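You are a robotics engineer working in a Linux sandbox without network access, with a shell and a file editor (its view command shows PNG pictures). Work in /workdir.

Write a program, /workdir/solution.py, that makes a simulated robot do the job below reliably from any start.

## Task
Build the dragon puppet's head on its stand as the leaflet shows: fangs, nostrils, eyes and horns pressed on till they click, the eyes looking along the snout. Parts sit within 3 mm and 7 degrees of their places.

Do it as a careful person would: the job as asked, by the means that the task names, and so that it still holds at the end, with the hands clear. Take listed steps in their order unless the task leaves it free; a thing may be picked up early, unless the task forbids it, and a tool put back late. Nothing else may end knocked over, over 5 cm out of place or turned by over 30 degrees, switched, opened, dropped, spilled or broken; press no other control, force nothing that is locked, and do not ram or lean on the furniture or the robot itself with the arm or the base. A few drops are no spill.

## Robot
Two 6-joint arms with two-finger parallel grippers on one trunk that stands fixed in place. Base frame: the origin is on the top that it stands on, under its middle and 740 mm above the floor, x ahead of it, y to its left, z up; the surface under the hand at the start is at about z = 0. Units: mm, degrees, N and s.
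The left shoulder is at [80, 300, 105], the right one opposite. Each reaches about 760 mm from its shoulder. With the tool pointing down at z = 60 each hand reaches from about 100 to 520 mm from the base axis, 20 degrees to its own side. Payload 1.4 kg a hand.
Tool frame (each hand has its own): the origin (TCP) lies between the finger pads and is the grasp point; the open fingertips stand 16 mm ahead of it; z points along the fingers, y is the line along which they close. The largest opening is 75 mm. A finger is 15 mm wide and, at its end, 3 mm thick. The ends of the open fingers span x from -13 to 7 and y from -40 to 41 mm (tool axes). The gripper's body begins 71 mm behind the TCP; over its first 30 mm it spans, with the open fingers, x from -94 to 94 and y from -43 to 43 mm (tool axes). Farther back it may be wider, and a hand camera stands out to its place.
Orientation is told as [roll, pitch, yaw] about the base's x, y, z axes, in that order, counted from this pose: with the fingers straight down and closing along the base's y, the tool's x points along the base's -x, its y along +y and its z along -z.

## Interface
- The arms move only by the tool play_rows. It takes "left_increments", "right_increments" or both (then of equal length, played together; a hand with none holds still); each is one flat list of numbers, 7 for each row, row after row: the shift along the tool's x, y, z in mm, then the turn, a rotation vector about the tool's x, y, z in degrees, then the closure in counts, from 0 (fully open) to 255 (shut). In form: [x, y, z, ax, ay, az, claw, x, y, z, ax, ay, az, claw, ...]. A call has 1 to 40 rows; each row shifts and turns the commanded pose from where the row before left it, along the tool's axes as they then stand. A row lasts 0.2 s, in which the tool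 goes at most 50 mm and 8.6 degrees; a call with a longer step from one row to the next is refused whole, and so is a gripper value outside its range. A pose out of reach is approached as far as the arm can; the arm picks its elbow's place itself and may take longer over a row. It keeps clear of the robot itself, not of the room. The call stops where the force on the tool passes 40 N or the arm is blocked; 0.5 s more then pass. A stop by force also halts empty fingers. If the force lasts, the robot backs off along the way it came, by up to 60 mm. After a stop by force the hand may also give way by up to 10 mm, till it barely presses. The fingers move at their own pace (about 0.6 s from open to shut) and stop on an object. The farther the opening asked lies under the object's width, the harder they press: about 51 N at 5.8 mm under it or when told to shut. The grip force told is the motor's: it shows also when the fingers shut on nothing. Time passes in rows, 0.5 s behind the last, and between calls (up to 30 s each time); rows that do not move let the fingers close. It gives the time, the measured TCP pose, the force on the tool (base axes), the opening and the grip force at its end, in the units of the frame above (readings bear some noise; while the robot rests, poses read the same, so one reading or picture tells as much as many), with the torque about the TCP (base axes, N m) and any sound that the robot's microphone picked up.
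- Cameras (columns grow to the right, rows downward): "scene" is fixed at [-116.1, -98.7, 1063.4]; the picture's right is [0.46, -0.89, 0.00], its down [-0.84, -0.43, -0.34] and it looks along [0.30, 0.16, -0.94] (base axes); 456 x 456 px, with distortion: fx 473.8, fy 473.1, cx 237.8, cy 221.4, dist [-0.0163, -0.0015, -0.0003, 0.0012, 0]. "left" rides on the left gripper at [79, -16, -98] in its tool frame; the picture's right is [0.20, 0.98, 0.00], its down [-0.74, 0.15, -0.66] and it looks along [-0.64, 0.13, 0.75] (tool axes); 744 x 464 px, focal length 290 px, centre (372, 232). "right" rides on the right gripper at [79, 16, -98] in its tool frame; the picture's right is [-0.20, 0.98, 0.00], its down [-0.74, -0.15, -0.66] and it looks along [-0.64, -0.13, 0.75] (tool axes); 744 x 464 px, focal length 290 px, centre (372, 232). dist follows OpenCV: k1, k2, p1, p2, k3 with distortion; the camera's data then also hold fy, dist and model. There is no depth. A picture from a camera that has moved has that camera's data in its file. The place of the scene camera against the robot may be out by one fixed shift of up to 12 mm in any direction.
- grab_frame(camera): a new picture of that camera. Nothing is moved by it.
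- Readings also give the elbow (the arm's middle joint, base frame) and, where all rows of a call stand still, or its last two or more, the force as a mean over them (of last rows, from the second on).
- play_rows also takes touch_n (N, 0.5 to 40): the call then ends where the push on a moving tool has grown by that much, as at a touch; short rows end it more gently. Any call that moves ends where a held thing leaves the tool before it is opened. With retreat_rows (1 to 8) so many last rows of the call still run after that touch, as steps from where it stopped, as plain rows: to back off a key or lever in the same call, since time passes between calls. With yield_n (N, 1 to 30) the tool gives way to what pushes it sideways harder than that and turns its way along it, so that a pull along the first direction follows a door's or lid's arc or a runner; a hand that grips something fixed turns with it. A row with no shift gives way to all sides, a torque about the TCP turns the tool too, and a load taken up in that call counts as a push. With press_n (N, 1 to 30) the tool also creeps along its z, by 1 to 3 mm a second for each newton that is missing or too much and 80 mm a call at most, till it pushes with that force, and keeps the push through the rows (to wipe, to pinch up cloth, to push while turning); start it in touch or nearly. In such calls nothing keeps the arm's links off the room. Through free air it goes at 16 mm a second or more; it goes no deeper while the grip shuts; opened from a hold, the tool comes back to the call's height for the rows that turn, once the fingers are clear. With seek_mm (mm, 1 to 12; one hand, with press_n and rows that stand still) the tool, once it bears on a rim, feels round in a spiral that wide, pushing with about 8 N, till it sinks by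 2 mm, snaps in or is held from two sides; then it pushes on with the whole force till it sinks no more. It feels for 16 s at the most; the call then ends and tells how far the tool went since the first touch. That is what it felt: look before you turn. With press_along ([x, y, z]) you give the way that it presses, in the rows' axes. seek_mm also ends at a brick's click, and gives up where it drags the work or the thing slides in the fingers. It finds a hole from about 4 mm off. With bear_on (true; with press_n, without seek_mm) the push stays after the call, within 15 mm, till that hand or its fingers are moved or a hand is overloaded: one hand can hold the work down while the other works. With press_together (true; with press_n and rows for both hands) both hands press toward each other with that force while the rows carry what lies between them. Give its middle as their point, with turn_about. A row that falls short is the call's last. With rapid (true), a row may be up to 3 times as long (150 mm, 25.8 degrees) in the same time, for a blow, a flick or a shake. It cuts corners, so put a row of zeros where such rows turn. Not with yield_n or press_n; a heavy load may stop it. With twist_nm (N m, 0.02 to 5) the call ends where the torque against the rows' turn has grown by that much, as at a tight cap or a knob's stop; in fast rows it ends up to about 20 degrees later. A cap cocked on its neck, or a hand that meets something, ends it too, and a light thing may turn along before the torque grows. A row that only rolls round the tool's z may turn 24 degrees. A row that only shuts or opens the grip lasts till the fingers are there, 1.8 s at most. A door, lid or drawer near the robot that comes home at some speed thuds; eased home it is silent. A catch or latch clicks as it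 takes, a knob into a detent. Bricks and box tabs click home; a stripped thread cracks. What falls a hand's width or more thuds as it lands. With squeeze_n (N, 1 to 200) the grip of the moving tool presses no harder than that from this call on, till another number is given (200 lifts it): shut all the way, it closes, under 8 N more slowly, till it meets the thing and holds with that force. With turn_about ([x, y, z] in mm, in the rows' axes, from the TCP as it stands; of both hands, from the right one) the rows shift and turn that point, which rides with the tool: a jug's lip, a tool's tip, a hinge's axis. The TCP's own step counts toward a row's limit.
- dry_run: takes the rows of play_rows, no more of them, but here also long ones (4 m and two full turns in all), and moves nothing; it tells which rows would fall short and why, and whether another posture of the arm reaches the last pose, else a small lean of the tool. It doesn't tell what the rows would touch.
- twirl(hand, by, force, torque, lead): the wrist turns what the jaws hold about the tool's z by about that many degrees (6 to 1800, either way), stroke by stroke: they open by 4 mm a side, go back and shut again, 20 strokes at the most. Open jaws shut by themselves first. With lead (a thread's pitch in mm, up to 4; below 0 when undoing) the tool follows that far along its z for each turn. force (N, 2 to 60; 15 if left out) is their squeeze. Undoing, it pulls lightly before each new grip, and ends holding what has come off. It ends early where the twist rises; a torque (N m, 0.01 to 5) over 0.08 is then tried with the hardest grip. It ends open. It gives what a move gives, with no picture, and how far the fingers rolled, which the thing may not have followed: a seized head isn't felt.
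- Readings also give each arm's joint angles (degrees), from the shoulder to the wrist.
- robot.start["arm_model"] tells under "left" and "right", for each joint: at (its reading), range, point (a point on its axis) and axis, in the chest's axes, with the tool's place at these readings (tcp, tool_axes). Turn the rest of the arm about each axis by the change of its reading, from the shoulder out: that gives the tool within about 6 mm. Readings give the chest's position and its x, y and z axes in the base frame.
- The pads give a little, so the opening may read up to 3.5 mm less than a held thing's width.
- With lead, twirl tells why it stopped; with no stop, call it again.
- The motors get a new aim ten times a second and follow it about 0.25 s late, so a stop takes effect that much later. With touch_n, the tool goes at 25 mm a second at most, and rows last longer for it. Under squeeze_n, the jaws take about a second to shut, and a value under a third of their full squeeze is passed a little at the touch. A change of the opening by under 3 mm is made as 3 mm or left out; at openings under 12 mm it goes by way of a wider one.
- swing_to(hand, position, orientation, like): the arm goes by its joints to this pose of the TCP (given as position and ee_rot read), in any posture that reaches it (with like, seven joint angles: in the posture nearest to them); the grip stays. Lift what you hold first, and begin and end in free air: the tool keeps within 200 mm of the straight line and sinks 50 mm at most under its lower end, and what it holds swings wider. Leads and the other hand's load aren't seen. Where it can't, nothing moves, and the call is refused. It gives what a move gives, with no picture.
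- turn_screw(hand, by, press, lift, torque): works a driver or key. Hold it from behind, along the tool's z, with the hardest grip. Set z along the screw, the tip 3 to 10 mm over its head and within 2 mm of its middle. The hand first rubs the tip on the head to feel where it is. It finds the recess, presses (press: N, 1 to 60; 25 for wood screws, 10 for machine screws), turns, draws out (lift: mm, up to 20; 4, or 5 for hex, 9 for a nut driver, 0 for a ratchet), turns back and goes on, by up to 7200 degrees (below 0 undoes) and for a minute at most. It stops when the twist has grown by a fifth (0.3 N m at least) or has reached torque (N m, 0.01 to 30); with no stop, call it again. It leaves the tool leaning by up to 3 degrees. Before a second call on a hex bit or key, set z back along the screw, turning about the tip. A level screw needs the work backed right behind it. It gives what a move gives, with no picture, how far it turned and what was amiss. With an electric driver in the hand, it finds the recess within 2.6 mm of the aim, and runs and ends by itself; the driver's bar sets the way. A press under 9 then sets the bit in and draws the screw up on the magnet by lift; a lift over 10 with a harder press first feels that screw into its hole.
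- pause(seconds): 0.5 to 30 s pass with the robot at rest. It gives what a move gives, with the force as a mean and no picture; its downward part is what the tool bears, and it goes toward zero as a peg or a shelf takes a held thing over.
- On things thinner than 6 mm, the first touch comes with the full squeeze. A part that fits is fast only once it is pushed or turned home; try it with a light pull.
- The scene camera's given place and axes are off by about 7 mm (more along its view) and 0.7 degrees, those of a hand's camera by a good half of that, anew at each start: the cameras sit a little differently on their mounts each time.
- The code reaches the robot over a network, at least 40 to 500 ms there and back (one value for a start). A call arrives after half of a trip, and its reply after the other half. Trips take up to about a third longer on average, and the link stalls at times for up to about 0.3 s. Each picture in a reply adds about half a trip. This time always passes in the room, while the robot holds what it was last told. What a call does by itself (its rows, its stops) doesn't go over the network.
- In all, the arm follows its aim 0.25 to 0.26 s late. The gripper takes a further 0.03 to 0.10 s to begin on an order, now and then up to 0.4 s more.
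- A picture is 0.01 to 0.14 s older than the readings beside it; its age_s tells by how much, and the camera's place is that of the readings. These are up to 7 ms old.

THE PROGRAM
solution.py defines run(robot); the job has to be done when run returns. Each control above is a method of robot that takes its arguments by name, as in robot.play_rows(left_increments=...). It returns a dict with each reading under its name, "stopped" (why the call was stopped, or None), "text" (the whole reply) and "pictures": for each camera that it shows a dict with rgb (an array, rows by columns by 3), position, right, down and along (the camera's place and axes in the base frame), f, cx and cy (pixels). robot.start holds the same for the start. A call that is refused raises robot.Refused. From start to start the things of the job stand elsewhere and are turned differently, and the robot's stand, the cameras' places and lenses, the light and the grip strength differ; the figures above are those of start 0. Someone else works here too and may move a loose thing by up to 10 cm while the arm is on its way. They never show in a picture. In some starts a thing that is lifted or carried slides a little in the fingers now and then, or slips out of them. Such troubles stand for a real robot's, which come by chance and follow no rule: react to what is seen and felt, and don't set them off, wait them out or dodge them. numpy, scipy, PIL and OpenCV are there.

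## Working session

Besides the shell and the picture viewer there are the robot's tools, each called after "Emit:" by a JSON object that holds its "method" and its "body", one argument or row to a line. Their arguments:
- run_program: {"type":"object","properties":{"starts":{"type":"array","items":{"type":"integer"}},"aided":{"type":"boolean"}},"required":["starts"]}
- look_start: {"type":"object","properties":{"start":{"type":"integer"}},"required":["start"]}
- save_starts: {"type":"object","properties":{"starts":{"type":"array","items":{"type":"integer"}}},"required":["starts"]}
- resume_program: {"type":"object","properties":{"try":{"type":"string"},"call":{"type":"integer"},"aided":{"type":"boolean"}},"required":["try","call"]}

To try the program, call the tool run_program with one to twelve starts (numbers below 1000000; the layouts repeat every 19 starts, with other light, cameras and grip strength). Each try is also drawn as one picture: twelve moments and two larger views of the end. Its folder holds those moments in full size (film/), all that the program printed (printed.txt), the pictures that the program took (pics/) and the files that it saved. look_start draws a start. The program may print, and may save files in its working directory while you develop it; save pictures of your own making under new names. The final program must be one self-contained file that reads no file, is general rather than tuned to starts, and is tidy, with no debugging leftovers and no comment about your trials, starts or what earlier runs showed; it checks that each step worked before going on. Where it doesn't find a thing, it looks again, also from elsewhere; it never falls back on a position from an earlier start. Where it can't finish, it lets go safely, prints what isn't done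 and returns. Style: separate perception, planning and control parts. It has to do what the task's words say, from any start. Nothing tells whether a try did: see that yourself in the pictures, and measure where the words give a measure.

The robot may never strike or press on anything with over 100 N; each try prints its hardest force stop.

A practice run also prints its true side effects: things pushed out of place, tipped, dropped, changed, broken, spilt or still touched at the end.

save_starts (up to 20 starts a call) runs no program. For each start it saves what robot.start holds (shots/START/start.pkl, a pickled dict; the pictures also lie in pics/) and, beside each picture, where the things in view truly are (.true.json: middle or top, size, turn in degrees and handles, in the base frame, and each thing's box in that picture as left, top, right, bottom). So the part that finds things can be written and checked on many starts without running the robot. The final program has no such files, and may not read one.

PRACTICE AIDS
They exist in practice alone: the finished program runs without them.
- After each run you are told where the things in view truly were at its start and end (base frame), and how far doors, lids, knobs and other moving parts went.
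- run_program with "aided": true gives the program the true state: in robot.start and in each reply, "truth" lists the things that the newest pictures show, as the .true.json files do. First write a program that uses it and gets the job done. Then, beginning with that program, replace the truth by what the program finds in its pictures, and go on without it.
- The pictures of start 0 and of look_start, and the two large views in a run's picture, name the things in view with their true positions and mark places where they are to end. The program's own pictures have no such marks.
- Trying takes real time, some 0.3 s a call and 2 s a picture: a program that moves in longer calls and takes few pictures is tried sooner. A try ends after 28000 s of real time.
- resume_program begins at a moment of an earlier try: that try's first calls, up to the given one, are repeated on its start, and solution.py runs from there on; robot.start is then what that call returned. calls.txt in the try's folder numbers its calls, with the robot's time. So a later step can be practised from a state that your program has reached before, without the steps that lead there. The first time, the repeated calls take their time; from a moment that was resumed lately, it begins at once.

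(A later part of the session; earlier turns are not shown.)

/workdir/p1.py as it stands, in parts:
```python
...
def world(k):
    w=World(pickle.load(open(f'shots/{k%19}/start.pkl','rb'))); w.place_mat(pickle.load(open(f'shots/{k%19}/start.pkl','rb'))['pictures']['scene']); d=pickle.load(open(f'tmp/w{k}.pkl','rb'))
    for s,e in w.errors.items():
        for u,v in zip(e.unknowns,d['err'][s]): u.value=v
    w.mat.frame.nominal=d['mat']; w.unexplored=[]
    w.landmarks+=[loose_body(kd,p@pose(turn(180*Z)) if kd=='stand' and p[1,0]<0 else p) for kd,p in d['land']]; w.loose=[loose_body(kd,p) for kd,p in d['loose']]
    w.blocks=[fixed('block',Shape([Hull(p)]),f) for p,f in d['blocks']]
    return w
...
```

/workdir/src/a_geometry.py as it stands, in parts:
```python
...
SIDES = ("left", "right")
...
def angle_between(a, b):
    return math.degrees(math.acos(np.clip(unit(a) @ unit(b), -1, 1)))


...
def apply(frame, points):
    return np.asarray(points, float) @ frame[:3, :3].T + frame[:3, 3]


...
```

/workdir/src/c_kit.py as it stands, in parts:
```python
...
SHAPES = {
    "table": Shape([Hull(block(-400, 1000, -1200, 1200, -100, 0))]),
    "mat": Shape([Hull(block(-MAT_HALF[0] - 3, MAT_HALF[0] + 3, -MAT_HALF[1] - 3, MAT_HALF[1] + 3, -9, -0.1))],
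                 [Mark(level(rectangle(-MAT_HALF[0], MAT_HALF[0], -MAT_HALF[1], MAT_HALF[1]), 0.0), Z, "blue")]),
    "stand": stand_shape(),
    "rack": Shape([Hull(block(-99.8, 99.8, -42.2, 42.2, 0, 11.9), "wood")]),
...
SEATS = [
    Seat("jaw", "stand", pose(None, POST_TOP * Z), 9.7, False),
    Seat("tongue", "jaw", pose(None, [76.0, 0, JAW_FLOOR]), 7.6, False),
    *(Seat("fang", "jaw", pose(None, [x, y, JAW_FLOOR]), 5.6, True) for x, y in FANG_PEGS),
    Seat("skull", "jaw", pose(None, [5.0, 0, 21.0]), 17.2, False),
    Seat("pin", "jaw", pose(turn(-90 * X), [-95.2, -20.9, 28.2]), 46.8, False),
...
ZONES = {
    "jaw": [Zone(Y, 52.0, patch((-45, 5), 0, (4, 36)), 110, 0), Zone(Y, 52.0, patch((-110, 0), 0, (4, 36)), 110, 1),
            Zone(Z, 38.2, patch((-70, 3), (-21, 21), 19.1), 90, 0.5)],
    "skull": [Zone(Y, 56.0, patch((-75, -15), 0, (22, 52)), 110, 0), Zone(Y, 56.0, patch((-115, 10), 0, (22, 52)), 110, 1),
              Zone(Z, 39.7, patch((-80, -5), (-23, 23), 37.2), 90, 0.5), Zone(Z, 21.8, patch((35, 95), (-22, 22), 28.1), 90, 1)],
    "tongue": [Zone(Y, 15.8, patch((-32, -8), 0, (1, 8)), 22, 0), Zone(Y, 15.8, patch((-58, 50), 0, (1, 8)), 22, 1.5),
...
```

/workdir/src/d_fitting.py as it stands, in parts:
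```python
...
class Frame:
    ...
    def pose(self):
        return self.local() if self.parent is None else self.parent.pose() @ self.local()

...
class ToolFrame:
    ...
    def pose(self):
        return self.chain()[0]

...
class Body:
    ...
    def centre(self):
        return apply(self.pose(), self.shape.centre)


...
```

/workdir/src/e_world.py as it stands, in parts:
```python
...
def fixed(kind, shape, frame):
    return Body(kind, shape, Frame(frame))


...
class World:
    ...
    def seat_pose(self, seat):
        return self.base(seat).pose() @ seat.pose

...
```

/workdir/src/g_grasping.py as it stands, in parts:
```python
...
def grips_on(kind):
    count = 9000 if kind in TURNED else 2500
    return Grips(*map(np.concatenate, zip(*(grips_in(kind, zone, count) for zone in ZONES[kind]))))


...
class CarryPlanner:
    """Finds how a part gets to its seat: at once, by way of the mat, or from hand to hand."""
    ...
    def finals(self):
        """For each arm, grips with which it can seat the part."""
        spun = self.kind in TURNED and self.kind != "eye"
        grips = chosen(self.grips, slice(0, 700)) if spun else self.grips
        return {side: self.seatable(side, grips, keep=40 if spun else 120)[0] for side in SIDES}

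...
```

```bash
cd /workdir; cat src/f_space.py src/g_grasping.py
```

```text
# ======================================================================
# Planning: keeping clear, paths and viewpoints
# ======================================================================

FAR = 36.0
ROOMY = 14.0


@functools.cache
def finger_balls(s):
    tip = np.vstack([block(-4.5, 6.8, 0, 2.6 * s, FINGERTIP, FINGERTIP), block(-34, 7, 0, 8.4 * s, -18, -18)])
    end = np.vstack([block(-4.5, 6.8, 0, 2.6 * s, FINGERTIP, FINGERTIP), block(-18, 7, 0, 5.3 * s, 0, 0)])
    rest = [level(hull.skin(20), 2.5) for hull in FINGERS[s].hulls[1:]]
    return np.vstack([level(Hull(end).skin(4.5), 0.0), level(Hull(tip).skin(10), 0.0)] + rest)


def hand_balls(side, opening):
    fingers = [finger_balls(s) + [0, s * opening / 2, 0, 0] for s in (1, -1)]
    return np.vstack(fingers + [PALM.balls(26, 6.0), CAMERA_BOX[side].balls(22, 5.0)])


def load_balls(shape, in_hand):
    balls = shape.balls(max(5.0, round(shape.radius / 7)), 0.0)
    return level(apply(in_hand, balls[:, :3]), 0.0)


def from_segment(points, start, end):
    along = (end - start)[:, None]
    offset = points - start[:, None]
    share = np.clip((offset * along).sum(-1) / (along * along).sum(-1), 0, 1)
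    return norm(offset - along * share[..., None])


class Space:
    """The things that one arm has to keep clear of."""

    def __init__(self, errors, bodies):
        self.errors, self.boxes = errors, []
        for body in bodies:
            frame = body.pose()
            for hull in body.shape.hulls:
                centre, extent = apply(frame, hull.centre), np.abs(frame[:3, :3]) @ hull.half
                self.boxes.append((centre, frame[:3, :3], hull.half, hull.rounding, extent))
        self.centres = np.array([box[0] for box in self.boxes])
        self.extents = np.array([box[4] for box in self.boxes])

    def distances(self, points, limit=FAR):
        """Distance from each point to the nearest thing, up to a limit."""
        flat = points.reshape(-1, 3)
        out = np.full(len(flat), limit)
        low, high = self.centres - self.extents - limit, self.centres + self.extents + limit
        columns = np.ascontiguousarray(flat.T)
        for index in np.nonzero((low < columns.max(1)).all(1) & (high > columns.min(1)).all(1))[0]:
            near = np.nonzero((columns[2] < high[index, 2]) & (columns[1] > low[index, 1]) & (columns[1] < high[index, 1])
                              & (columns[0] > low[index, 0]) & (columns[0] < high[index, 0]))[0]
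            if len(near):
                centre, axes, half, rounding, _ = self.boxes[index]
                x, y, z = (np.abs((flat[near] - centre) @ axes) - half + [rounding, rounding, 0]).T
                side = np.hypot(np.maximum(x, 0), np.maximum(y, 0)) + np.minimum(np.maximum(x, y), 0) - rounding
                distance = np.hypot(np.maximum(side, 0), np.maximum(z, 0)) + np.minimum(np.maximum(side, z), 0)
                out[near] = np.minimum(out[near], distance)
        return out.reshape(points.shape[:-1])

    def clearance(self, joints, opening, load=np.zeros((0, 4))):
        """The least gap of the arm, its hand and its load for each row of joint readings."""
        joints = np.atleast_2d(joints)
        if not len(joints):
            return np.zeros(0)
        tool, points, axes = self.errors.chain_at(joints)
        base, shoulder, elbow, wrist, hand, _ = np.moveaxis(points, 1, 0)
        balls = np.vstack([hand_balls(self.errors.side, opening), load])
        centres = balls[:, :3] @ tool[:, :3, :3].transpose(0, 2, 1) + tool[:, None, :3, 3]
        gaps = [(self.distances(centres) - balls[:, 3]).min(1)]
        links = [shoulder + (elbow - shoulder) * k for k in np.linspace(0.4, 1, 5)]
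        links += [elbow + (wrist - elbow) * k for k in np.linspace(0.15, 1, 7)]
        links += [(wrist + hand) / 2] + [hand + k * axes[:, 4] for k in (-35, 0, 35)]
        gaps.append(self.distances(np.stack(links, 1), FAR + 46).min(1) - 46)
        # With the wrist over the base's axis, the tool's pose no longer tells the joints.
        gaps.append(((hand - base) * unit(shoulder - base)).sum(1) - 70)
        coarse = np.arange(0, len(balls), 3)
        for start, end, radius in ((base - 40 * Z, base + 10 * Z, 62), (base - 105 * Z, base, 50),
                                   (shoulder, elbow, 48), (elbow, elbow + 0.75 * (wrist - elbow), 34)):
            gaps.append(from_segment(centres[:, coarse], start, end).min(1) - radius)
        return np.min(gaps, 0)


LEVERS = np.array([7.0, 8.0, 7.0, 4.5, 3.5, 2.5])


def stretch(a, b):
    """About how far (mm) the arm's parts go between two postures."""
    return norm((a - b) * LEVERS)


def between(a, b, step):
    return a + (b - a) * np.linspace(0, 1, int(stretch(a, b) / step) + 2)[:, None]


def find_path(space, start, goal, opening, load=np.zeros((0, 4)), room=ROOMY):
    """Corners of a clear path of the joints. Near its ends it may be as tight as they are."""
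    ends = np.array([start, goal])
    tight = np.minimum(space.clearance(ends, opening, load) - 1.0, room)

    def clear(a, b):
        joints = between(a, b, 14)
        needed = np.minimum(room, (tight + 0.06 * stretch(joints[:, None], ends)).min(1))
        return all((space.clearance(joints[k::4], opening, load) > needed[k::4]).all() for k in (2, 0, 1, 3))

    if clear(start, goal):
        return [start, goal]
    trees = [[(start, None)], [(goal, None)]]

    def grow(tree, towards, most):
        node = tree[int(np.argmin(stretch(np.array([node[0] for node in tree]), towards)))]
        distance = stretch(node[0], towards)
        joints = node[0] + (towards - node[0]) * min(1.0, most / max(distance, 1e-6))
        if not clear(node[0], joints):
            return None
        tree.append((joints, node))
        return tree[-1]

    def trace(node):
        return [] if node is None else trace(node[1]) + [node[0]]

    for attempt in range(1200):
        tree, other = trees[attempt % 2], trees[1 - attempt % 2]
        centre = tree[0][0] + (other[0][0] - tree[0][0]) * RANDOM.random() ** 2 + [0, -10, -5, -5, 0, 0]
        towards = np.clip(centre + RANDOM.normal(size=6) * RANDOM.uniform(4, 40), JOINT_LOW + 3, JOINT_HIGH - 3)
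        new = grow(tree, towards, RANDOM.uniform(40, 320))
        met = new and grow(other, new[0], np.inf)
        if met:
            path = trace(new) + trace(met)[-2::-1]
            return shortened(path if attempt % 2 == 0 else path[::-1], clear)
    raise Trouble("no clear path")


def shortened(path, clear):
    out, index = [path[0]], 0
    while index < len(path) - 1:
        index = next(k for k in range(len(path) - 1, index, -1) if k == index + 1 or clear(path[index], path[k]))
        out.append(path[index])
    return out


def reachable(joints, margin=3.0):
    return joint_margin(joints) > margin


def viewpoints(errors, targets, distances, flattest, count=12000):
    """Joint readings at which the hand's camera has one of the targets in the open part of its picture."""
    rise = RANDOM.uniform(math.sin(math.radians(flattest)), 1, count)
    bearing = RANDOM.uniform(0, 2 * math.pi, count)
    back = np.c_[np.sqrt(1 - rise ** 2)[:, None] * np.c_[np.cos(bearing), np.sin(bearing)], rise]
    ray = np.c_[RANDOM.uniform(-0.55, 0.55, count), RANDOM.uniform(-0.55, -0.3, count), np.ones(count)]
    axes = frames_along(-back, RANDOM.normal(size=(count, 3))) @ frames_along(ray, X).transpose(0, 2, 1)
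    eyes = targets[RANDOM.integers(len(targets), size=count)] + back * RANDOM.uniform(*distances, count)[:, None]
    cameras = poses(axes, eyes)
    joints = errors.joints_for(cameras @ inverse(errors.mount))
    good = reachable(joints, 5) & (joints[:, 2] > 36)
    return joints[good], cameras[good]


def in_open_view(cameras, points):
    """For each camera and point, whether it lies in the part of the picture that the hand leaves open."""
    local = (points - cameras[:, None, :3, 3]) @ cameras[:, :3, :3]
    across, down = (local[..., k] / np.maximum(local[..., 2], 1) for k in (0, 1))
    return (local[..., 2] > 40) & (np.abs(across) < 1.2) & (down > -0.74) & (down < np.maximum(-0.2, np.abs(across) - 0.62))


def covering_views(spaces, cells, distances, times, most, room, seen_from=()):
    """A few postures (side, joints) from which each of the cells is seen the given number of times."""
    options = []
    for side, space in spaces.items():
        joints, cameras = (found[:350] for found in viewpoints(space.errors, cells, distances, 45))
        good = space.clearance(joints, 75) > room
        options += [(side, *pair) for pair in zip(joints[good], cameras[good])]
    if not options:
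        return []
    cameras = np.array([option[2] for option in options])
    sight = cameras[:, None, :3, 3] - cells
    worth = in_open_view(cameras, cells) * (unit(sight)[..., 2] > 0.5) * np.clip(2.6 - 1.6 * norm(sight) / distances[1], 0, 1)
    placed = [(body.shape, body.pose()) for body in seen_from]
    if placed:
        for row, camera in zip(worth, cameras):
            shown = np.nonzero(row)[0]
            row[shown[hidden(camera[:3, 3], cells[shown], placed)]] = 0
    count, chosen = np.zeros(len(cells)), []
    while len(chosen) < most:
        gain = worth @ np.clip(times - count, 0, None) ** 2
        best = gain.argmax()
        if gain[best] < 0.004 * len(cells):
            break
        chosen.append(options[best][:2])
        count += worth[best]
        alike = (unit(sight) * unit(sight[best])).sum(-1)
        worth = worth * np.where(worth[best] > 0, np.clip((1 - alike) / 0.1, 0, 1), 1)
    return chosen


# ======================================================================
# Planning: grips and ways to carry a part
# ======================================================================

STANDOFF = 28.0
HOVER = 3.0
GOOD_ENOUGH = 4.5

# A grip: the tool's pose in the part's axes, the part's width, how far to open round it, and what speaks against it.
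Grips = collections.namedtuple("Grips", "tools widths openings costs")
# One carry: the arm, its grip, where the part goes, whether that is its seat, and the grip that takes it over there.
Carry = collections.namedtuple("Carry", "side grip goal seated cost taker")


def chosen(grips, index):
    return Grips(*(field[index] for field in grips))


def pad_margin(x, z):
    """How far points (tool axes) lie within the face of a finger."""
    return np.min([FINGERTIP - 0.7 - z, 6.6 - x, (x + 5 + 0.9 * (13.7 - z)) * 0.74, z + 16], 0)


def grips_in(kind, zone, count):
    """Random grips in a zone of a kind that lie well on the pads and leave the rest of the part alone."""
    spin = turns_about(Z, RANDOM.uniform(0, 360, count)) @ Y
    across = spin if zone.across is None else zone.across * RANDOM.choice([-1, 1], (count, 1))
    along = unit(np.cross(across, RANDOM.normal(size=(count, 3))))
    axes = np.stack([np.cross(across, along), across, along], -1)
    on_pad = np.c_[RANDOM.uniform(-5, 3, count), np.zeros(count), RANDOM.uniform(1, 13, count)]
    tools = poses(axes, RANDOM.choice(zone.points, count) - (axes @ on_pad[..., None])[..., 0])
    local = (zone.points - tools[:, None, :3, 3]) @ axes
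    cover = np.clip(pad_margin(local[..., 0], local[..., 2]) / 2.0, 0, 1).sum(1) / zone.enough
    spare = RANDOM.choice([8.0, 14.0], count)
    grips = Grips(tools, np.full(count, zone.width), np.minimum(zone.width + spare, FULL_OPENING),
                  zone.drawback + 5 * (1 - np.minimum(cover, 1)) + 0.4 * (spare < 10))
    grips = chosen(grips, cover > 0.55)
    balls = hand_balls("left", zone.width + 1.0)
    centres = balls[:, :3] @ grips.tools[:, :3, :3].transpose(0, 2, 1) + grips.tools[:, None, :3, 3]
    own = Space(None, [fixed(kind, SHAPES[kind], np.eye(4))])
    return chosen(grips, (own.distances(centres, 8.0) - balls[:, 3]).min(1) > -0.4)


@functools.cache
def grips_on(kind):
    count = 9000 if kind in TURNED else 2500
    return Grips(*map(np.concatenate, zip(*(grips_in(kind, zone, count) for zone in ZONES[kind]))))


def posture_costs(errors, tools, floor):
    """A quick measure of what speaks against tool poses: joints near their ends, or a hand in the floor."""
    corners = np.array([(x, y, z) for y in (-8, 8) for x, z in ((6.8, FINGERTIP), (-4.5, FINGERTIP), (104, -93))]
                       + [(x, y, -66) for x in (-97, 7) for y in (-46, 46)])
    costs = np.full(tools.shape[:-2], np.inf)
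    above = (tools[..., 2, :3] @ corners.T).min(-1) + tools[..., 2, 3] > floor
    joints = errors.joints_for(tools[above])
    margin = joint_margin(joints)
    costs[above] = np.where(margin > 2, 3 * np.exp(-np.maximum(margin, 0) / 4), np.inf)
    return costs


def press_costs(errors, tools, goals):
    """What speaks against pressing a part home from these tool poses: the lever on the soft wrist."""
    torques = joint_torques(errors.side, backward(errors.side, tools), goals[..., :3, 3], goals[..., :3, 2])
    return 7 * norm(torques[..., 3:])


def room_costs(space, grips, places, lifts):
    """What speaks against grips on a part at these places, which it leaves or reaches by way of the lifts."""
    tools = places @ grips.tools
    costs = np.zeros(len(tools))
    stages = ((tools, 0, 0.1), (moved_by(tools, -STANDOFF * tools[:, :3, 2]), 0, 2.0),
              (moved_by(tools, -0.4 * STANDOFF * tools[:, :3, 2]), 0, 0.5), (moved_by(tools, lifts), 1, 0.5))
    for number, (stage, shut, least) in enumerate(stages):
        for opening in np.unique(grips.openings):
            todo = np.nonzero((grips.openings == opening) & np.isfinite(costs))[0]
            if len(todo):
                joints = space.errors.joints_for(stage[todo])
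                room = space.clearance(joints, grips.widths[todo[0]] if shut else opening)
                tightness = (2.5, 1.0, 0.0, 1.0)[number] * np.exp(-np.maximum(room, 0) / 1.5)
                costs[todo] += np.where((room > least) & reachable(joints, 1.5), tightness, np.inf)
    return costs


def best_places(space, grips, places, lift, floor, pressing=False, most=1000):
    """For each grip the least cost of having it on a part at one of the places, and which place that is."""
    tools = places[None] @ grips.tools[:, None]
    costs = posture_costs(space.errors, tools, floor)
    rows, columns = np.nonzero(np.isfinite(costs))
    if pressing:
        costs[rows, columns] += press_costs(space.errors, tools[rows, columns], places[columns])
    first = np.argsort(costs[rows, columns] + grips.costs[rows] + 3 * RANDOM.random(len(rows)))[:most]
    rows, columns = rows[first], columns[first]
    exact = np.full(costs.shape, np.inf)
    exact[rows, columns] = costs[rows, columns] + room_costs(space, chosen(grips, rows), places[columns], lift)
    return exact.min(1), exact.argmin(1)


def workable(space, grips, places, lift, floor, pressing=False, keep=250, most=1000):
    """The best of the grips for a part at one of the places, their costs grown by what that takes, and the places."""
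    costs, index = best_places(space, grips, places, lift, floor, pressing, most)
    order = np.argsort(grips.costs + costs + RANDOM.random(len(costs)))[:min(keep, np.isfinite(costs).sum())]
    return chosen(grips._replace(costs=grips.costs + costs), order), places[index[order]]


def alike_poses(kind, goal, step=15):
    """All poses that serve as well as the goal."""
    if kind in TURNED and kind != "eye":
        return goal @ poses(turns_about(Z, np.arange(0, 360, step)), np.zeros(3))
    return goal @ np.array(sameness(kind))


def resting(kind, up, yaw, spot, ground):
    """The pose of a kind that lies with its direction up pointing up and its middle over a spot."""
    shape, rotation = SHAPES[kind], turn(yaw * Z) @ turn_onto(up, Z)
    middle = np.r_[spot[:2], ground + shape.centre @ up - (shape.points @ up).min()]
    return pose(rotation, middle - rotation @ shape.centre)


class CarryPlanner:
    """Finds how a part gets to its seat: at once, by way of the mat, or from hand to hand."""

    def __init__(self, world, body, seat):
        self.world, self.body, self.kind, self.seat = world, body, body.kind, seat
        self.spaces = {side: world.space(side, without=[body]) for side in SIDES}
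        self.goal = world.seat_pose(seat)
        self.way_in = (seat.depth + HOVER) * self.goal[:3, 2]
        self.grips = grips_on(self.kind)
        self.picks = {side: workable(space, self.grips, body.pose()[None], 20 * Z, 0, keep=500)[0]
                      for side, space in self.spaces.items()}

    def seatable(self, side, grips, step=15, **options):
        goals = alike_poses(self.kind, self.goal, step)
        return workable(self.spaces[side], grips, goals, self.way_in, MAT_TOP, True, **options)

    def direct(self):
        for side in SIDES:
            grips, goals = self.seatable(side, self.picks[side])
            if len(goals):
                best = grips.costs.argmin()
                yield Carry(side, chosen(grips, best), goals[best], True, grips.costs[best], None)

    def finals(self):
        """For each arm, grips with which it can seat the part."""
        spun = self.kind in TURNED and self.kind != "eye"
        grips = chosen(self.grips, slice(0, 700)) if spun else self.grips
        return {side: self.seatable(side, grips, keep=40 if spun else 120)[0] for side in SIDES}

    def onward(self, side, place):
        """The grips with which an arm can take the part from a place to its seat, and that place as they need it."""
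        places = alike_poses(self.kind, place, 30)
        return workable(self.spaces[side], self.finals[side], places, 20 * Z, MAT_TOP, most=60)

    def stopovers(self, side, count):
        """Poses on free spots of the mat at which an arm can let the part go, and how it then comes to rest."""
        spots = self.world.free_spots(self.body, side)
        if not len(spots):
            return
        rests, lets = [], []
        for _ in range(count):
            up = RANDOM.choice(RESTS[self.kind])
            rests.append(resting(self.kind, up, RANDOM.uniform(0, 360), RANDOM.choice(spots), MAT_TOP))
            askew = turn(RANDOM.choice([0, 1]) * RIGHTS_ITSELF.get(self.kind, 0) * turn(RANDOM.uniform(0, 360) * Z) @ X)
            let = turned_about(rests[-1], askew, apply(rests[-1], SHAPES[self.kind].centre))
            lets.append(shifted(let, (MAT_TOP - apply(let, SHAPES[self.kind].points)[:, 2].min()) * Z))
        rests, lets = np.array(rests), np.array(lets)
        for upright in (True, False):
            some = np.nonzero((rests[:, 2, 2] > 0.9) == upright)[0]
            if not len(some):
                continue
            spun = np.vstack([alike_poses(self.kind, let, 30) if not upright else let[None] for let in lets[some]])
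            grips, goals = workable(self.spaces[side], chosen(self.picks[side], slice(0, 150)), spun[:400], 20 * Z, MAT_TOP, most=500)
            for index in np.argsort(grips.costs)[:8]:
                rest = rests[some[np.abs(spun - goals[index]).sum((1, 2)).argmin() * len(some) // len(spun)]]
                rest = turned_about(goals[index], turn_onto(goals[index][:3, 2], rest[:3, 2]), apply(goals[index], SHAPES[self.kind].centre))
                yield chosen(grips, index), goals[index], rest

    def by_way_of_mat(self):
        for side in SIDES:
            for grip, goal, rest in self.stopovers(side, 200):
                after = min(min(self.onward(taker, rest)[0].costs, default=np.inf) for taker in SIDES)
                righted = angle_between(self.body.pose()[:3, 2], Z) - angle_between(rest[:3, 2], Z)
                after = min(after, 16 - righted / 30) if righted > 40 else after
                yield Carry(side, grip, goal, False, 1.5 + 0.6 * (grip.costs + after), None)

    def plan(self):
        options = list(self.direct())
        if min((carry.cost for carry in options), default=np.inf) > GOOD_ENOUGH:
            options += list(self.by_way_of_mat())
        options = [carry for carry in options if np.isfinite(carry.cost)]
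        if not options:
            raise Trouble(f"no way to carry the {self.kind}")
        return min(options, key=lambda carry: carry.cost)
```

```bash
cd /workdir; cat src/h_control.py src/i_job.py; cat p1.py s1.py devlog.py tail_x.py build.sh dv.py
```

```text
# ======================================================================
# Control
# ======================================================================

STIFFNESS = np.radians([80.0, 80.0, 80.0, 10.0, 10.0, 10.0])
STICTION = np.array([0.15, 0.3, 0.3, 0.12, 0.15, 0.15])


class Rig:
    """The robot, with the newest readings of both arms."""

    def __init__(self, robot):
        self.robot = robot
        self.arms = {side: Arm(self, side, robot.start) for side in SIDES}

    def call(self, control, **arguments):
        try:
            reply = getattr(self.robot, control)(**arguments)
        except self.robot.Refused as refusal:
            raise Trouble(f"{control} was refused: {refusal}") from refusal
        for arm in self.arms.values():
            arm.read(reply)
        return reply

    def picture(self, camera):
        return self.robot.grab_frame(camera=camera)["pictures"][camera]


class Arm:
    """One arm, driven by its joint angles. aim is where the motors were last told to go."""

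    def __init__(self, rig, side, start):
        self.rig, self.side = rig, side
        self.joints = backward(side, read_pose(start, side))
        self.aim, self.turned_at = self.joints.copy(), self.joints.copy()
        self.headings, self.claw = np.zeros(6), 0.0
        self.lags = {1: STICTION.copy(), -1: -STICTION}
        self.sounds = []
        self.read(start)

    def read(self, reply):
        self.joints = backward(self.side, read_pose(reply, self.side))
        self.opening, self.force = reply[self.side + "_opening"], np.array(reply[self.side + "_contact_force"])
        step = self.joints - self.turned_at
        moved = np.abs(step) > 0.07
        self.headings = np.where(moved, np.clip(self.headings + step / 0.12, -1, 1), self.headings)
        self.turned_at = np.where(moved, self.joints, self.turned_at)

    def play(self, aims, **options):
        """Sends one row for each aim. A stop leaves the aim about where the arm is, and is Trouble."""
        aims = np.clip(aims, JOINT_LOW - [0, 0, 8, 0, 6, 0], JOINT_HIGH + [0, 0, 0, 0, 6, 0])
        for first in range(0, len(aims), 40):
            tools = forward(self.side, np.vstack([self.aim, aims[first:first + 40]]))[0]
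            steps = np.linalg.inv(tools[:-1]) @ tools[1:]
            rows = np.c_[steps[:, :3, 3], turn_vector(steps), np.full(len(steps), self.claw)]
            reply = self.rig.call("play_rows", **{self.side + "_increments": rows.ravel().tolist()}, **options)
            self.aim = aims[first:first + 40][-1]
            self.sounds += heard(reply)
            if reply["stopped"] or "out of reach" in reply["text"]:
                self.aim = self.joints.copy()
                raise Trouble(f"the {self.side} arm was stopped: {reply['stopped'] or 'out of reach'}")

    def paced(self, start, end, step, easing=0.0):
        """Aims from start to end, at most step (mm) apart and closer near the ends."""
        fine = between(start, end, 2.0)
        tools = forward(self.side, fine)[0]
        relative = np.linalg.inv(tools[:-1]) @ tools[1:]
        length = np.max([norm(relative[:, :3, 3]), norm(turn_vector(relative)) * 5.5,
                         stretch(fine[:-1], fine[1:]) * 0.6], 0) + 1e-9
        along = np.cumsum(length) - length / 2
        pace = np.minimum(step, 6 + easing * np.minimum(along, along[-1] - along)) if easing else step
        clock = np.r_[0, np.cumsum(length / pace)]
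        shares = np.interp(np.linspace(0, clock[-1], math.ceil(clock[-1]) + 1)[1:], clock, np.linspace(0, 1, len(fine)))
        return start + (end - start) * shares[:, None]

    def follow(self, path, step=42.0):
        """Goes along the corners of a path of the joints and comes to rest."""
        droop = (self.lags[1] + self.lags[-1]) / 2
        corners = [self.aim] + [joints + droop for joints in path[1:]]
        aims = [self.paced(a, b, step, 0.7) for a, b in zip(corners, corners[1:])]
        self.play(np.vstack(aims + [corners[-1]]))

    def grip(self, opening, **options):
        self.claw = float(np.clip(255 * (1 - opening / FULL_OPENING), 0, 255))
        self.play(np.array([self.aim] * 3), **options)


def heard(reply):
    return [line for line in reply["text"].split("\n") if "sound" in line.lower()]


# ======================================================================
# The job
# ======================================================================

class Builder:
    """Puts the head together, step by step."""

    def __init__(self, robot):
        self.rig, self.world = Rig(robot), World(robot.start)
        self.arms = self.rig.arms

    def other(self, arm):
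        return self.arms[OTHER[arm.side]]

    def space(self, arm, without=()):
        return self.world.space(arm.side, self.other(arm), without)

    def look(self, arm):
        return self.world.hand_view(self.rig.picture(arm.side), arm, self.other(arm))

    def travel(self, arm, goal, room=ROOMY):
        arm.follow(find_path(self.space(arm), arm.joints, goal, arm.opening, room=room))

    def tour(self, stops, room):
        """Takes a picture at each of the postures, one arm after the other."""
        views = []
        for side, arm in self.arms.items():
            left = [joints for whose, joints in stops if whose == side]
            while left:
                goal = left.pop(int(np.argmin(stretch(np.array(left), arm.joints))))
                self.travel(arm, goal, room)
                views.append(self.look(arm))
            self.park(arm, room)
        return views

    def park(self, arm, room=ROOMY):
        """Folds an arm up, turned as far outward as there is room for."""
        options = np.array([[-heading, -15.0, 70.0, 70.0, 90.0, 0.0] for heading in range(70, -1, -10)])
        self.travel(arm, options[np.argmax(self.space(arm).clearance(options, FULL_OPENING) > 30)], room)

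    def survey(self):
        world = self.world
        world.place_mat(self.rig.robot.start["pictures"]["scene"])
        for arm in self.arms.values():
            self.park(arm, 22)
        cells = world.cells(-250, 190, -540, 541, 35).reshape(-1, 3)
        stops = covering_views({side: self.space(arm) for side, arm in self.arms.items()}, cells, (230, 330), 4, 22, 26)
        world.take_in(self.tour(stops, 22))


def run(robot):
    Builder(robot).survey()
from dv import *
def world(k):
    w=World(pickle.load(open(f'shots/{k%19}/start.pkl','rb'))); w.place_mat(pickle.load(open(f'shots/{k%19}/start.pkl','rb'))['pictures']['scene']); d=pickle.load(open(f'tmp/w{k}.pkl','rb'))
    for s,e in w.errors.items():
        for u,v in zip(e.unknowns,d['err'][s]): u.value=v
    w.mat.frame.nominal=d['mat']; w.unexplored=[]
    w.landmarks+=[loose_body(kd,p@pose(turn(180*Z)) if kd=='stand' and p[1,0]<0 else p) for kd,p in d['land']]; w.loose=[loose_body(kd,p) for kd,p in d['loose']]
    w.blocks=[fixed('block',Shape([Hull(p)]),f) for p,f in d['blocks']]
    return w
if __name__=='__main__':
  for k in map(int,sys.argv[1:]):
    w=world(k); print('layout',k,end=': '); T=time.time()
    for seat in SEATS:
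        b=next((b for b in w.loose if b.kind==seat.kind),None)
        print(seat.kind,end='')
        for _ in range(3):
            if b is None: break
            t=time.time()
            try: c=CarryPlanner(w,b,seat).plan()
            except Trouble: print(' NONE',end=''); break
            print(f" {c.side[0]}{'' if c.seated else '~'}{c.cost:.1f}[{angle_between((b.pose()@c.grip.tools)[:3,2],-Z):.0f},{angle_between((c.goal@c.grip.tools)[:3,2],-Z):.0f}]",end='')
            if c.seated: break
            up=min(RESTS[b.kind],key=lambda u:abs(angle_between(u,Z)-angle_between(c.goal[:3,2],Z)))
            g=c.goal if abs(up[2])<.9 else resting(b.kind,up,np.degrees(np.arctan2(c.goal[1,0],c.goal[0,0])),apply(c.goal,b.shape.centre),9); b.frame=Frame(g)
        print(end='; ')
        if b: w.loose.remove(b)
        w.built.append(fixed(seat.kind,SHAPES[seat.kind],w.seat_pose(seat)))
    print(f'{time.time()-T:.0f}s')
from dv import *
import json
def load(k):
    st,sc,sh=pickle.load(open(sorted(glob.glob(f'runs/*_start{k}/survey.pkl'))[-1],'rb'))
    w=World(st); w.place_mat(st['pictures']['scene'])
    vs=[w.hand_view(r['pictures'][s],NS(**a[s]),NS(**a[OTHER[s]])) for r,s,a in sh]
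    return w,vs
def truths(k):
    out={}
    for f in glob.glob(f'shots/{k%19}/pics/*.true.json'):
        for t in json.load(open(f))['things']: out[tuple(t['centre'])]=(t['name'].split()[-1],t)
    return list(out.values())
if __name__=='__main__':
  for k in map(int,sys.argv[1:]):
    w,vs=load(k); t=time.time(); w.take_in(vs); m=w.mat.pose(); off=m[:3,3]-[350,[t for n,t in truths(k) if n=="crest"][0]["centre"][1]+240,9]
    T=truths(k); s=''
    for b in w.loose:
        c=[(norm(b.centre()-off-t_['centre']),t_) for n,t_ in T if n==b.kind]; d,tt=min(c,key=lambda o:o[0]) if c else (99,None)
        tilt=angle_between(b.pose()[:3,2],Z)
        s+=f" {b.kind[:3]}{b.merit*100:.0f}"+(f"[{(b.centre()-off).round()}]" if d>12 else f"(d{d:.0f})" if d>3.5 else '')+(f"(tilt {tilt:.0f}/{tt['tilt']})" if d<12 and abs(tilt-tt['tilt'])>7 and b.kind!='pin' else '')
    print(k,f'{time.time()-t:.0f}s',len(w.loose),[f'{b.kind[:2]}{b.merit:.2f}' for b in w.landmarks[1:]],s,'MISSING',[(kd,n-sum(b.kind==kd for b in w.loose)) for kd,n in COUNTS.items() if sum(b.kind==kd for b in w.loose)<n])
    print('    blocks',*[f'{(b.pose()[:3,3]-m[:3,3])[:2].round()}{(b.shape.high-b.shape.low).round()}' for b in w.blocks])
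    for v in vs: v.image=None
    pickle.dump(dict(off=off,err={s:[u.value for u in e.unknowns] for s,e in w.errors.items()},mat=m,land=[(b.kind,b.pose()) for b in w.landmarks[1:]],loose=[(b.kind,b.pose()) for b in w.loose],blocks=[(b.shape.points,b.pose()) for b in w.blocks]),open(f'tmp/w{k}.pkl','wb'))
def restore(k):
    w,vs=load(k); d=pickle.load(open(f'tmp/w{k}.pkl','rb'))
    for s,e in w.errors.items():
        for u,v in zip(e.unknowns,d['err'][s]): u.value=v
    w.mat.frame.nominal=d['mat']; w.balance(vs)
    w.landmarks+=[loose_body(kd,p) for kd,p in d['land']]; w.loose=[loose_body(kd,p) for kd,p in d['loose']]; w.stand=[b for b in w.landmarks if b.kind=='stand'][0]
    w.witnesses(vs); adjust(vs,w.landmarks[:1]+w.loose,[v.tool.play for v in vs],(4,2.5))
    return w,vs,d['off']


import pickle
class Recorder:
    def __init__(s,robot): s._r=robot; s.start=robot.start; s.Refused=robot.Refused; s.log=[]
    def __getattr__(s,name):
        f=getattr(s._r,name)
        def g(**k):
            d=f(**k); s.log.append((name,k,d)); return d
        return g
def run(robot):
    r=Recorder(robot); b=Builder(r); np.set_printoptions(suppress=True,linewidth=190,precision=1)
    pl=Arm.play
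    def play(s,aims,**k):
        try: pl(s,aims,**k)
        except Trouble:
            print(aims[::2]); print(r.log[-1][2]['text'][:700]); print(s.joints); raise SystemExit
    Arm.play=play
    try: b.survey()
    except SystemExit: pass
#!/bin/sh
# usage: build.sh [dev tail]
cat src/*.py $@ > solution.py
import glob,pickle,sys,types
for f in sorted(glob.glob('src/*.py')): exec(compile(open(f).read(),f,'exec'))
from mont import *
np.set_printoptions(suppress=True,linewidth=190,precision=2)
NS=types.SimpleNamespace
def draw(view,found,s=2,crop=None):
    im=(255*(np.clip(view.image,0,255)/255.)**.7).astype(np.uint8)[:,:,::-1]; im=cv2.resize(im,None,fx=s,fy=s,interpolation=cv2.INTER_CUBIC)
    for o in found:
        if o.view is not view: continue
        px=view.project(apply(o.body.pose(),o.local))[0]
        for u,t,a in zip(px,o.trust,o.agreeing()):
            cv2.circle(im,tuple(np.round((u+.5)*s*4-2).astype(int)),4 if s<3 else 5,(0,255,0) if a else (0,255,255) if t>0 else (0,0,255),-1,cv2.LINE_AA,2)
    if crop is not None:
        c,r=crop; im=cv2.getRectSubPix(im,(2*r*s,2*r*s),tuple(float(x) for x in (np.array(c)+.5)*s))
    return np.ascontiguousarray(im[::-1,::-1])
```

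```bash
cd /workdir; export OMP_NUM_THREADS=1 OPENBLAS_NUM_THREADS=1; timeout 500 python3 -u p1.py 0 1 2>&1 | tail -20; ls start0/pics runs
```

```text
layout 0: jaw l0.3[16,16]; tongue l3.7[22,24]; fang NONE; fang NONE; fang l3.6[27,75]; fang NONE; skull l0.7[4,4]; pin r3.9[38,69]; crest r3.3[39,39]; nostril l3.0[19,19]; nostril NONE; eye r1.1[51,51]; eye r3.4[22,23]; ear r0.5[28,28]; ear r0.5[27,28]; horn r~3.5[2,8] r~3.4[16,16] r~4.1[16,22]; horn r2.4[8,90]; frill NONE; 10s
layout 1: jaw l0.1[16,16]; tongue l~5.3[30,30] l4.3[3,3]; fang r~11.7[28,48] l2.4[7,7]; fang NONE; fang NONE; fang r4.0[12,75]; skull l5.6[53,90]; pin l2.8[16,55]; crest r1.2[30,30]; nostril r3.3[34,33]; nostril r3.8[32,33]; eye r1.7[49,48]; eye r0.9[20,20]; ear r0.6[29,30]; ear r0.5[27,28]; horn r~5.0[5,12] r~3.8[18,6] r~4.0[6,5]; horn r1.9[28,70]; frill r3.0[19,19]; 8s
runs:
002_start1
003_start0
004_start0
005_start0
006_start0
007_start0
008_start0
009_start1
009_start15
009_start17
009_start2
009_start5
009_start9
010_start0
010_start10
010_start12
010_start13
010_start15
010_start16
010_start2
010_start3
010_start4
010_start6
010_start7
010_start8
011_start12

start0/pics:
000_left.json
000_left.png
000_right.json
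000_right.png
000_scene.json
000_scene.png
```

View /workdir/start0/pics/000_scene.png

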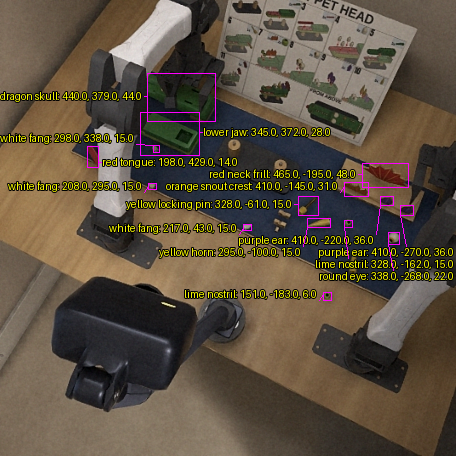

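```bash
cd /workdir; export OMP_NUM_THREADS=1 OPENBLAS_NUM_THREADS=1; cat > p2.py <<'E'
from p1 import *
w=world(int(sys.argv[1]))
for kd in ZONES: print(kd,len(grips_on(kd).costs),end='; ')
print()
for seat in SEATS:
    b=next((b for b in w.loose if b.kind==seat.kind),None)
    if b is not None:
        P=CarryPlanner(w,b,seat)
        print(seat.kind,b.centre().round(),'low',apply(b.pose(),b.shape.points)[:,2].min().round(1),'tilt',round(angle_between(b.pose()[:3,2],Z)),'picks',[len(P.picks[s].costs) for s in SIDES],'finals',[(len(P.finals[s].costs),np.round(min(P.finals[s].costs,default=99),1)) for s in SIDES])
        w.loose.remove(b)
    w.built.append(fixed(seat.kind,SHAPES[seat.kind],w.seat_pose(seat)))
E
python3 p2.py 0
```

```text
jaw 447; skull 436; tongue 3459; fang 8726; pin 13014; nostril 8733; eye 8246; horn 6566; crest 3312; ear 3120; frill 931; 
jaw [337. 378.  28.] low 9.1 tilt 0 picks [185, 1] finals [(118, np.float64(0.1)), (34, np.float64(1.6))]
tongue [189. 434.  14.] low 1.1 tilt 16 picks [63, 0] finals [(24, np.float64(2.7)), (0, np.int64(99))]
fang [212.  48.  16.] low 9.3 tilt 88 picks [12, 20] finals [(1, np.float64(2.7)), (0, np.int64(99))]
fang [290. 344.  16.] low 9.6 tilt 91 picks [23, 0] finals [(0, np.int64(99)), (0, np.int64(99))]
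fang [201. 300.  16.] low 9.5 tilt 91 picks [77, 4] finals [(3, np.float64(2.6)), (9, np.float64(2.7))]
fang [513. 388.   5.] low -4.2 tilt 3 picks [0, 0] finals [(2, np.float64(2.6)), (11, np.float64(2.7))]
skull [432. 386.  44.] low 12.2 tilt 0 picks [103, 0] finals [(30, np.float64(1.5)), (20, np.float64(2.4))]
pin [325. -55.  16.] low 9.6 tilt 84 picks [10, 13] finals [(36, np.float64(1.1)), (40, np.float64(1.0))]
crest [ 407. -139.   30.] low 12.2 tilt 1 picks [3, 80] finals [(120, np.float64(0.2)), (13, np.float64(1.1))]
nostril [ 325. -156.   16.] low 9.5 tilt 1 picks [19, 100] finals [(12, np.float64(1.6)), (4, np.float64(3.4))]
nostril [ 149. -180.    4.] low -3.0 tilt 171 picks [7, 31] finals [(9, np.float64(1.5)), (11, np.float64(2.1))]
eye [ 336. -262.   23.] low 9.4 tilt 1 picks [29, 500] finals [(120, np.float64(0.3)), (120, np.float64(0.7))]
eye [ 357. -355.   13.] low 0.1 tilt 1 picks [0, 500] finals [(120, np.float64(0.3)), (120, np.float64(0.7))]
ear [ 408. -213.   36.] low 12.2 tilt 1 picks [16, 321] finals [(120, np.float64(0.4)), (120, np.float64(0.5))]
ear [ 408. -264.   36.] low 12.4 tilt 1 picks [0, 375] finals [(120, np.float64(0.3)), (120, np.float64(0.4))]
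horn [ 244. -202.   16.] low 9.6 tilt 97 picks [16, 62] finals [(7, np.float64(1.1)), (9, np.float64(2.0))]
horn [292. -95.  16.] low 9.6 tilt 97 picks [15, 99] finals [(40, np.float64(1.5)), (40, np.float64(1.6))]
frill [ 462. -188.   46.] low 12.1 tilt 0 picks [0, 20] finals [(1, np.float64(2.8)), (1, np.float64(2.6))]
```

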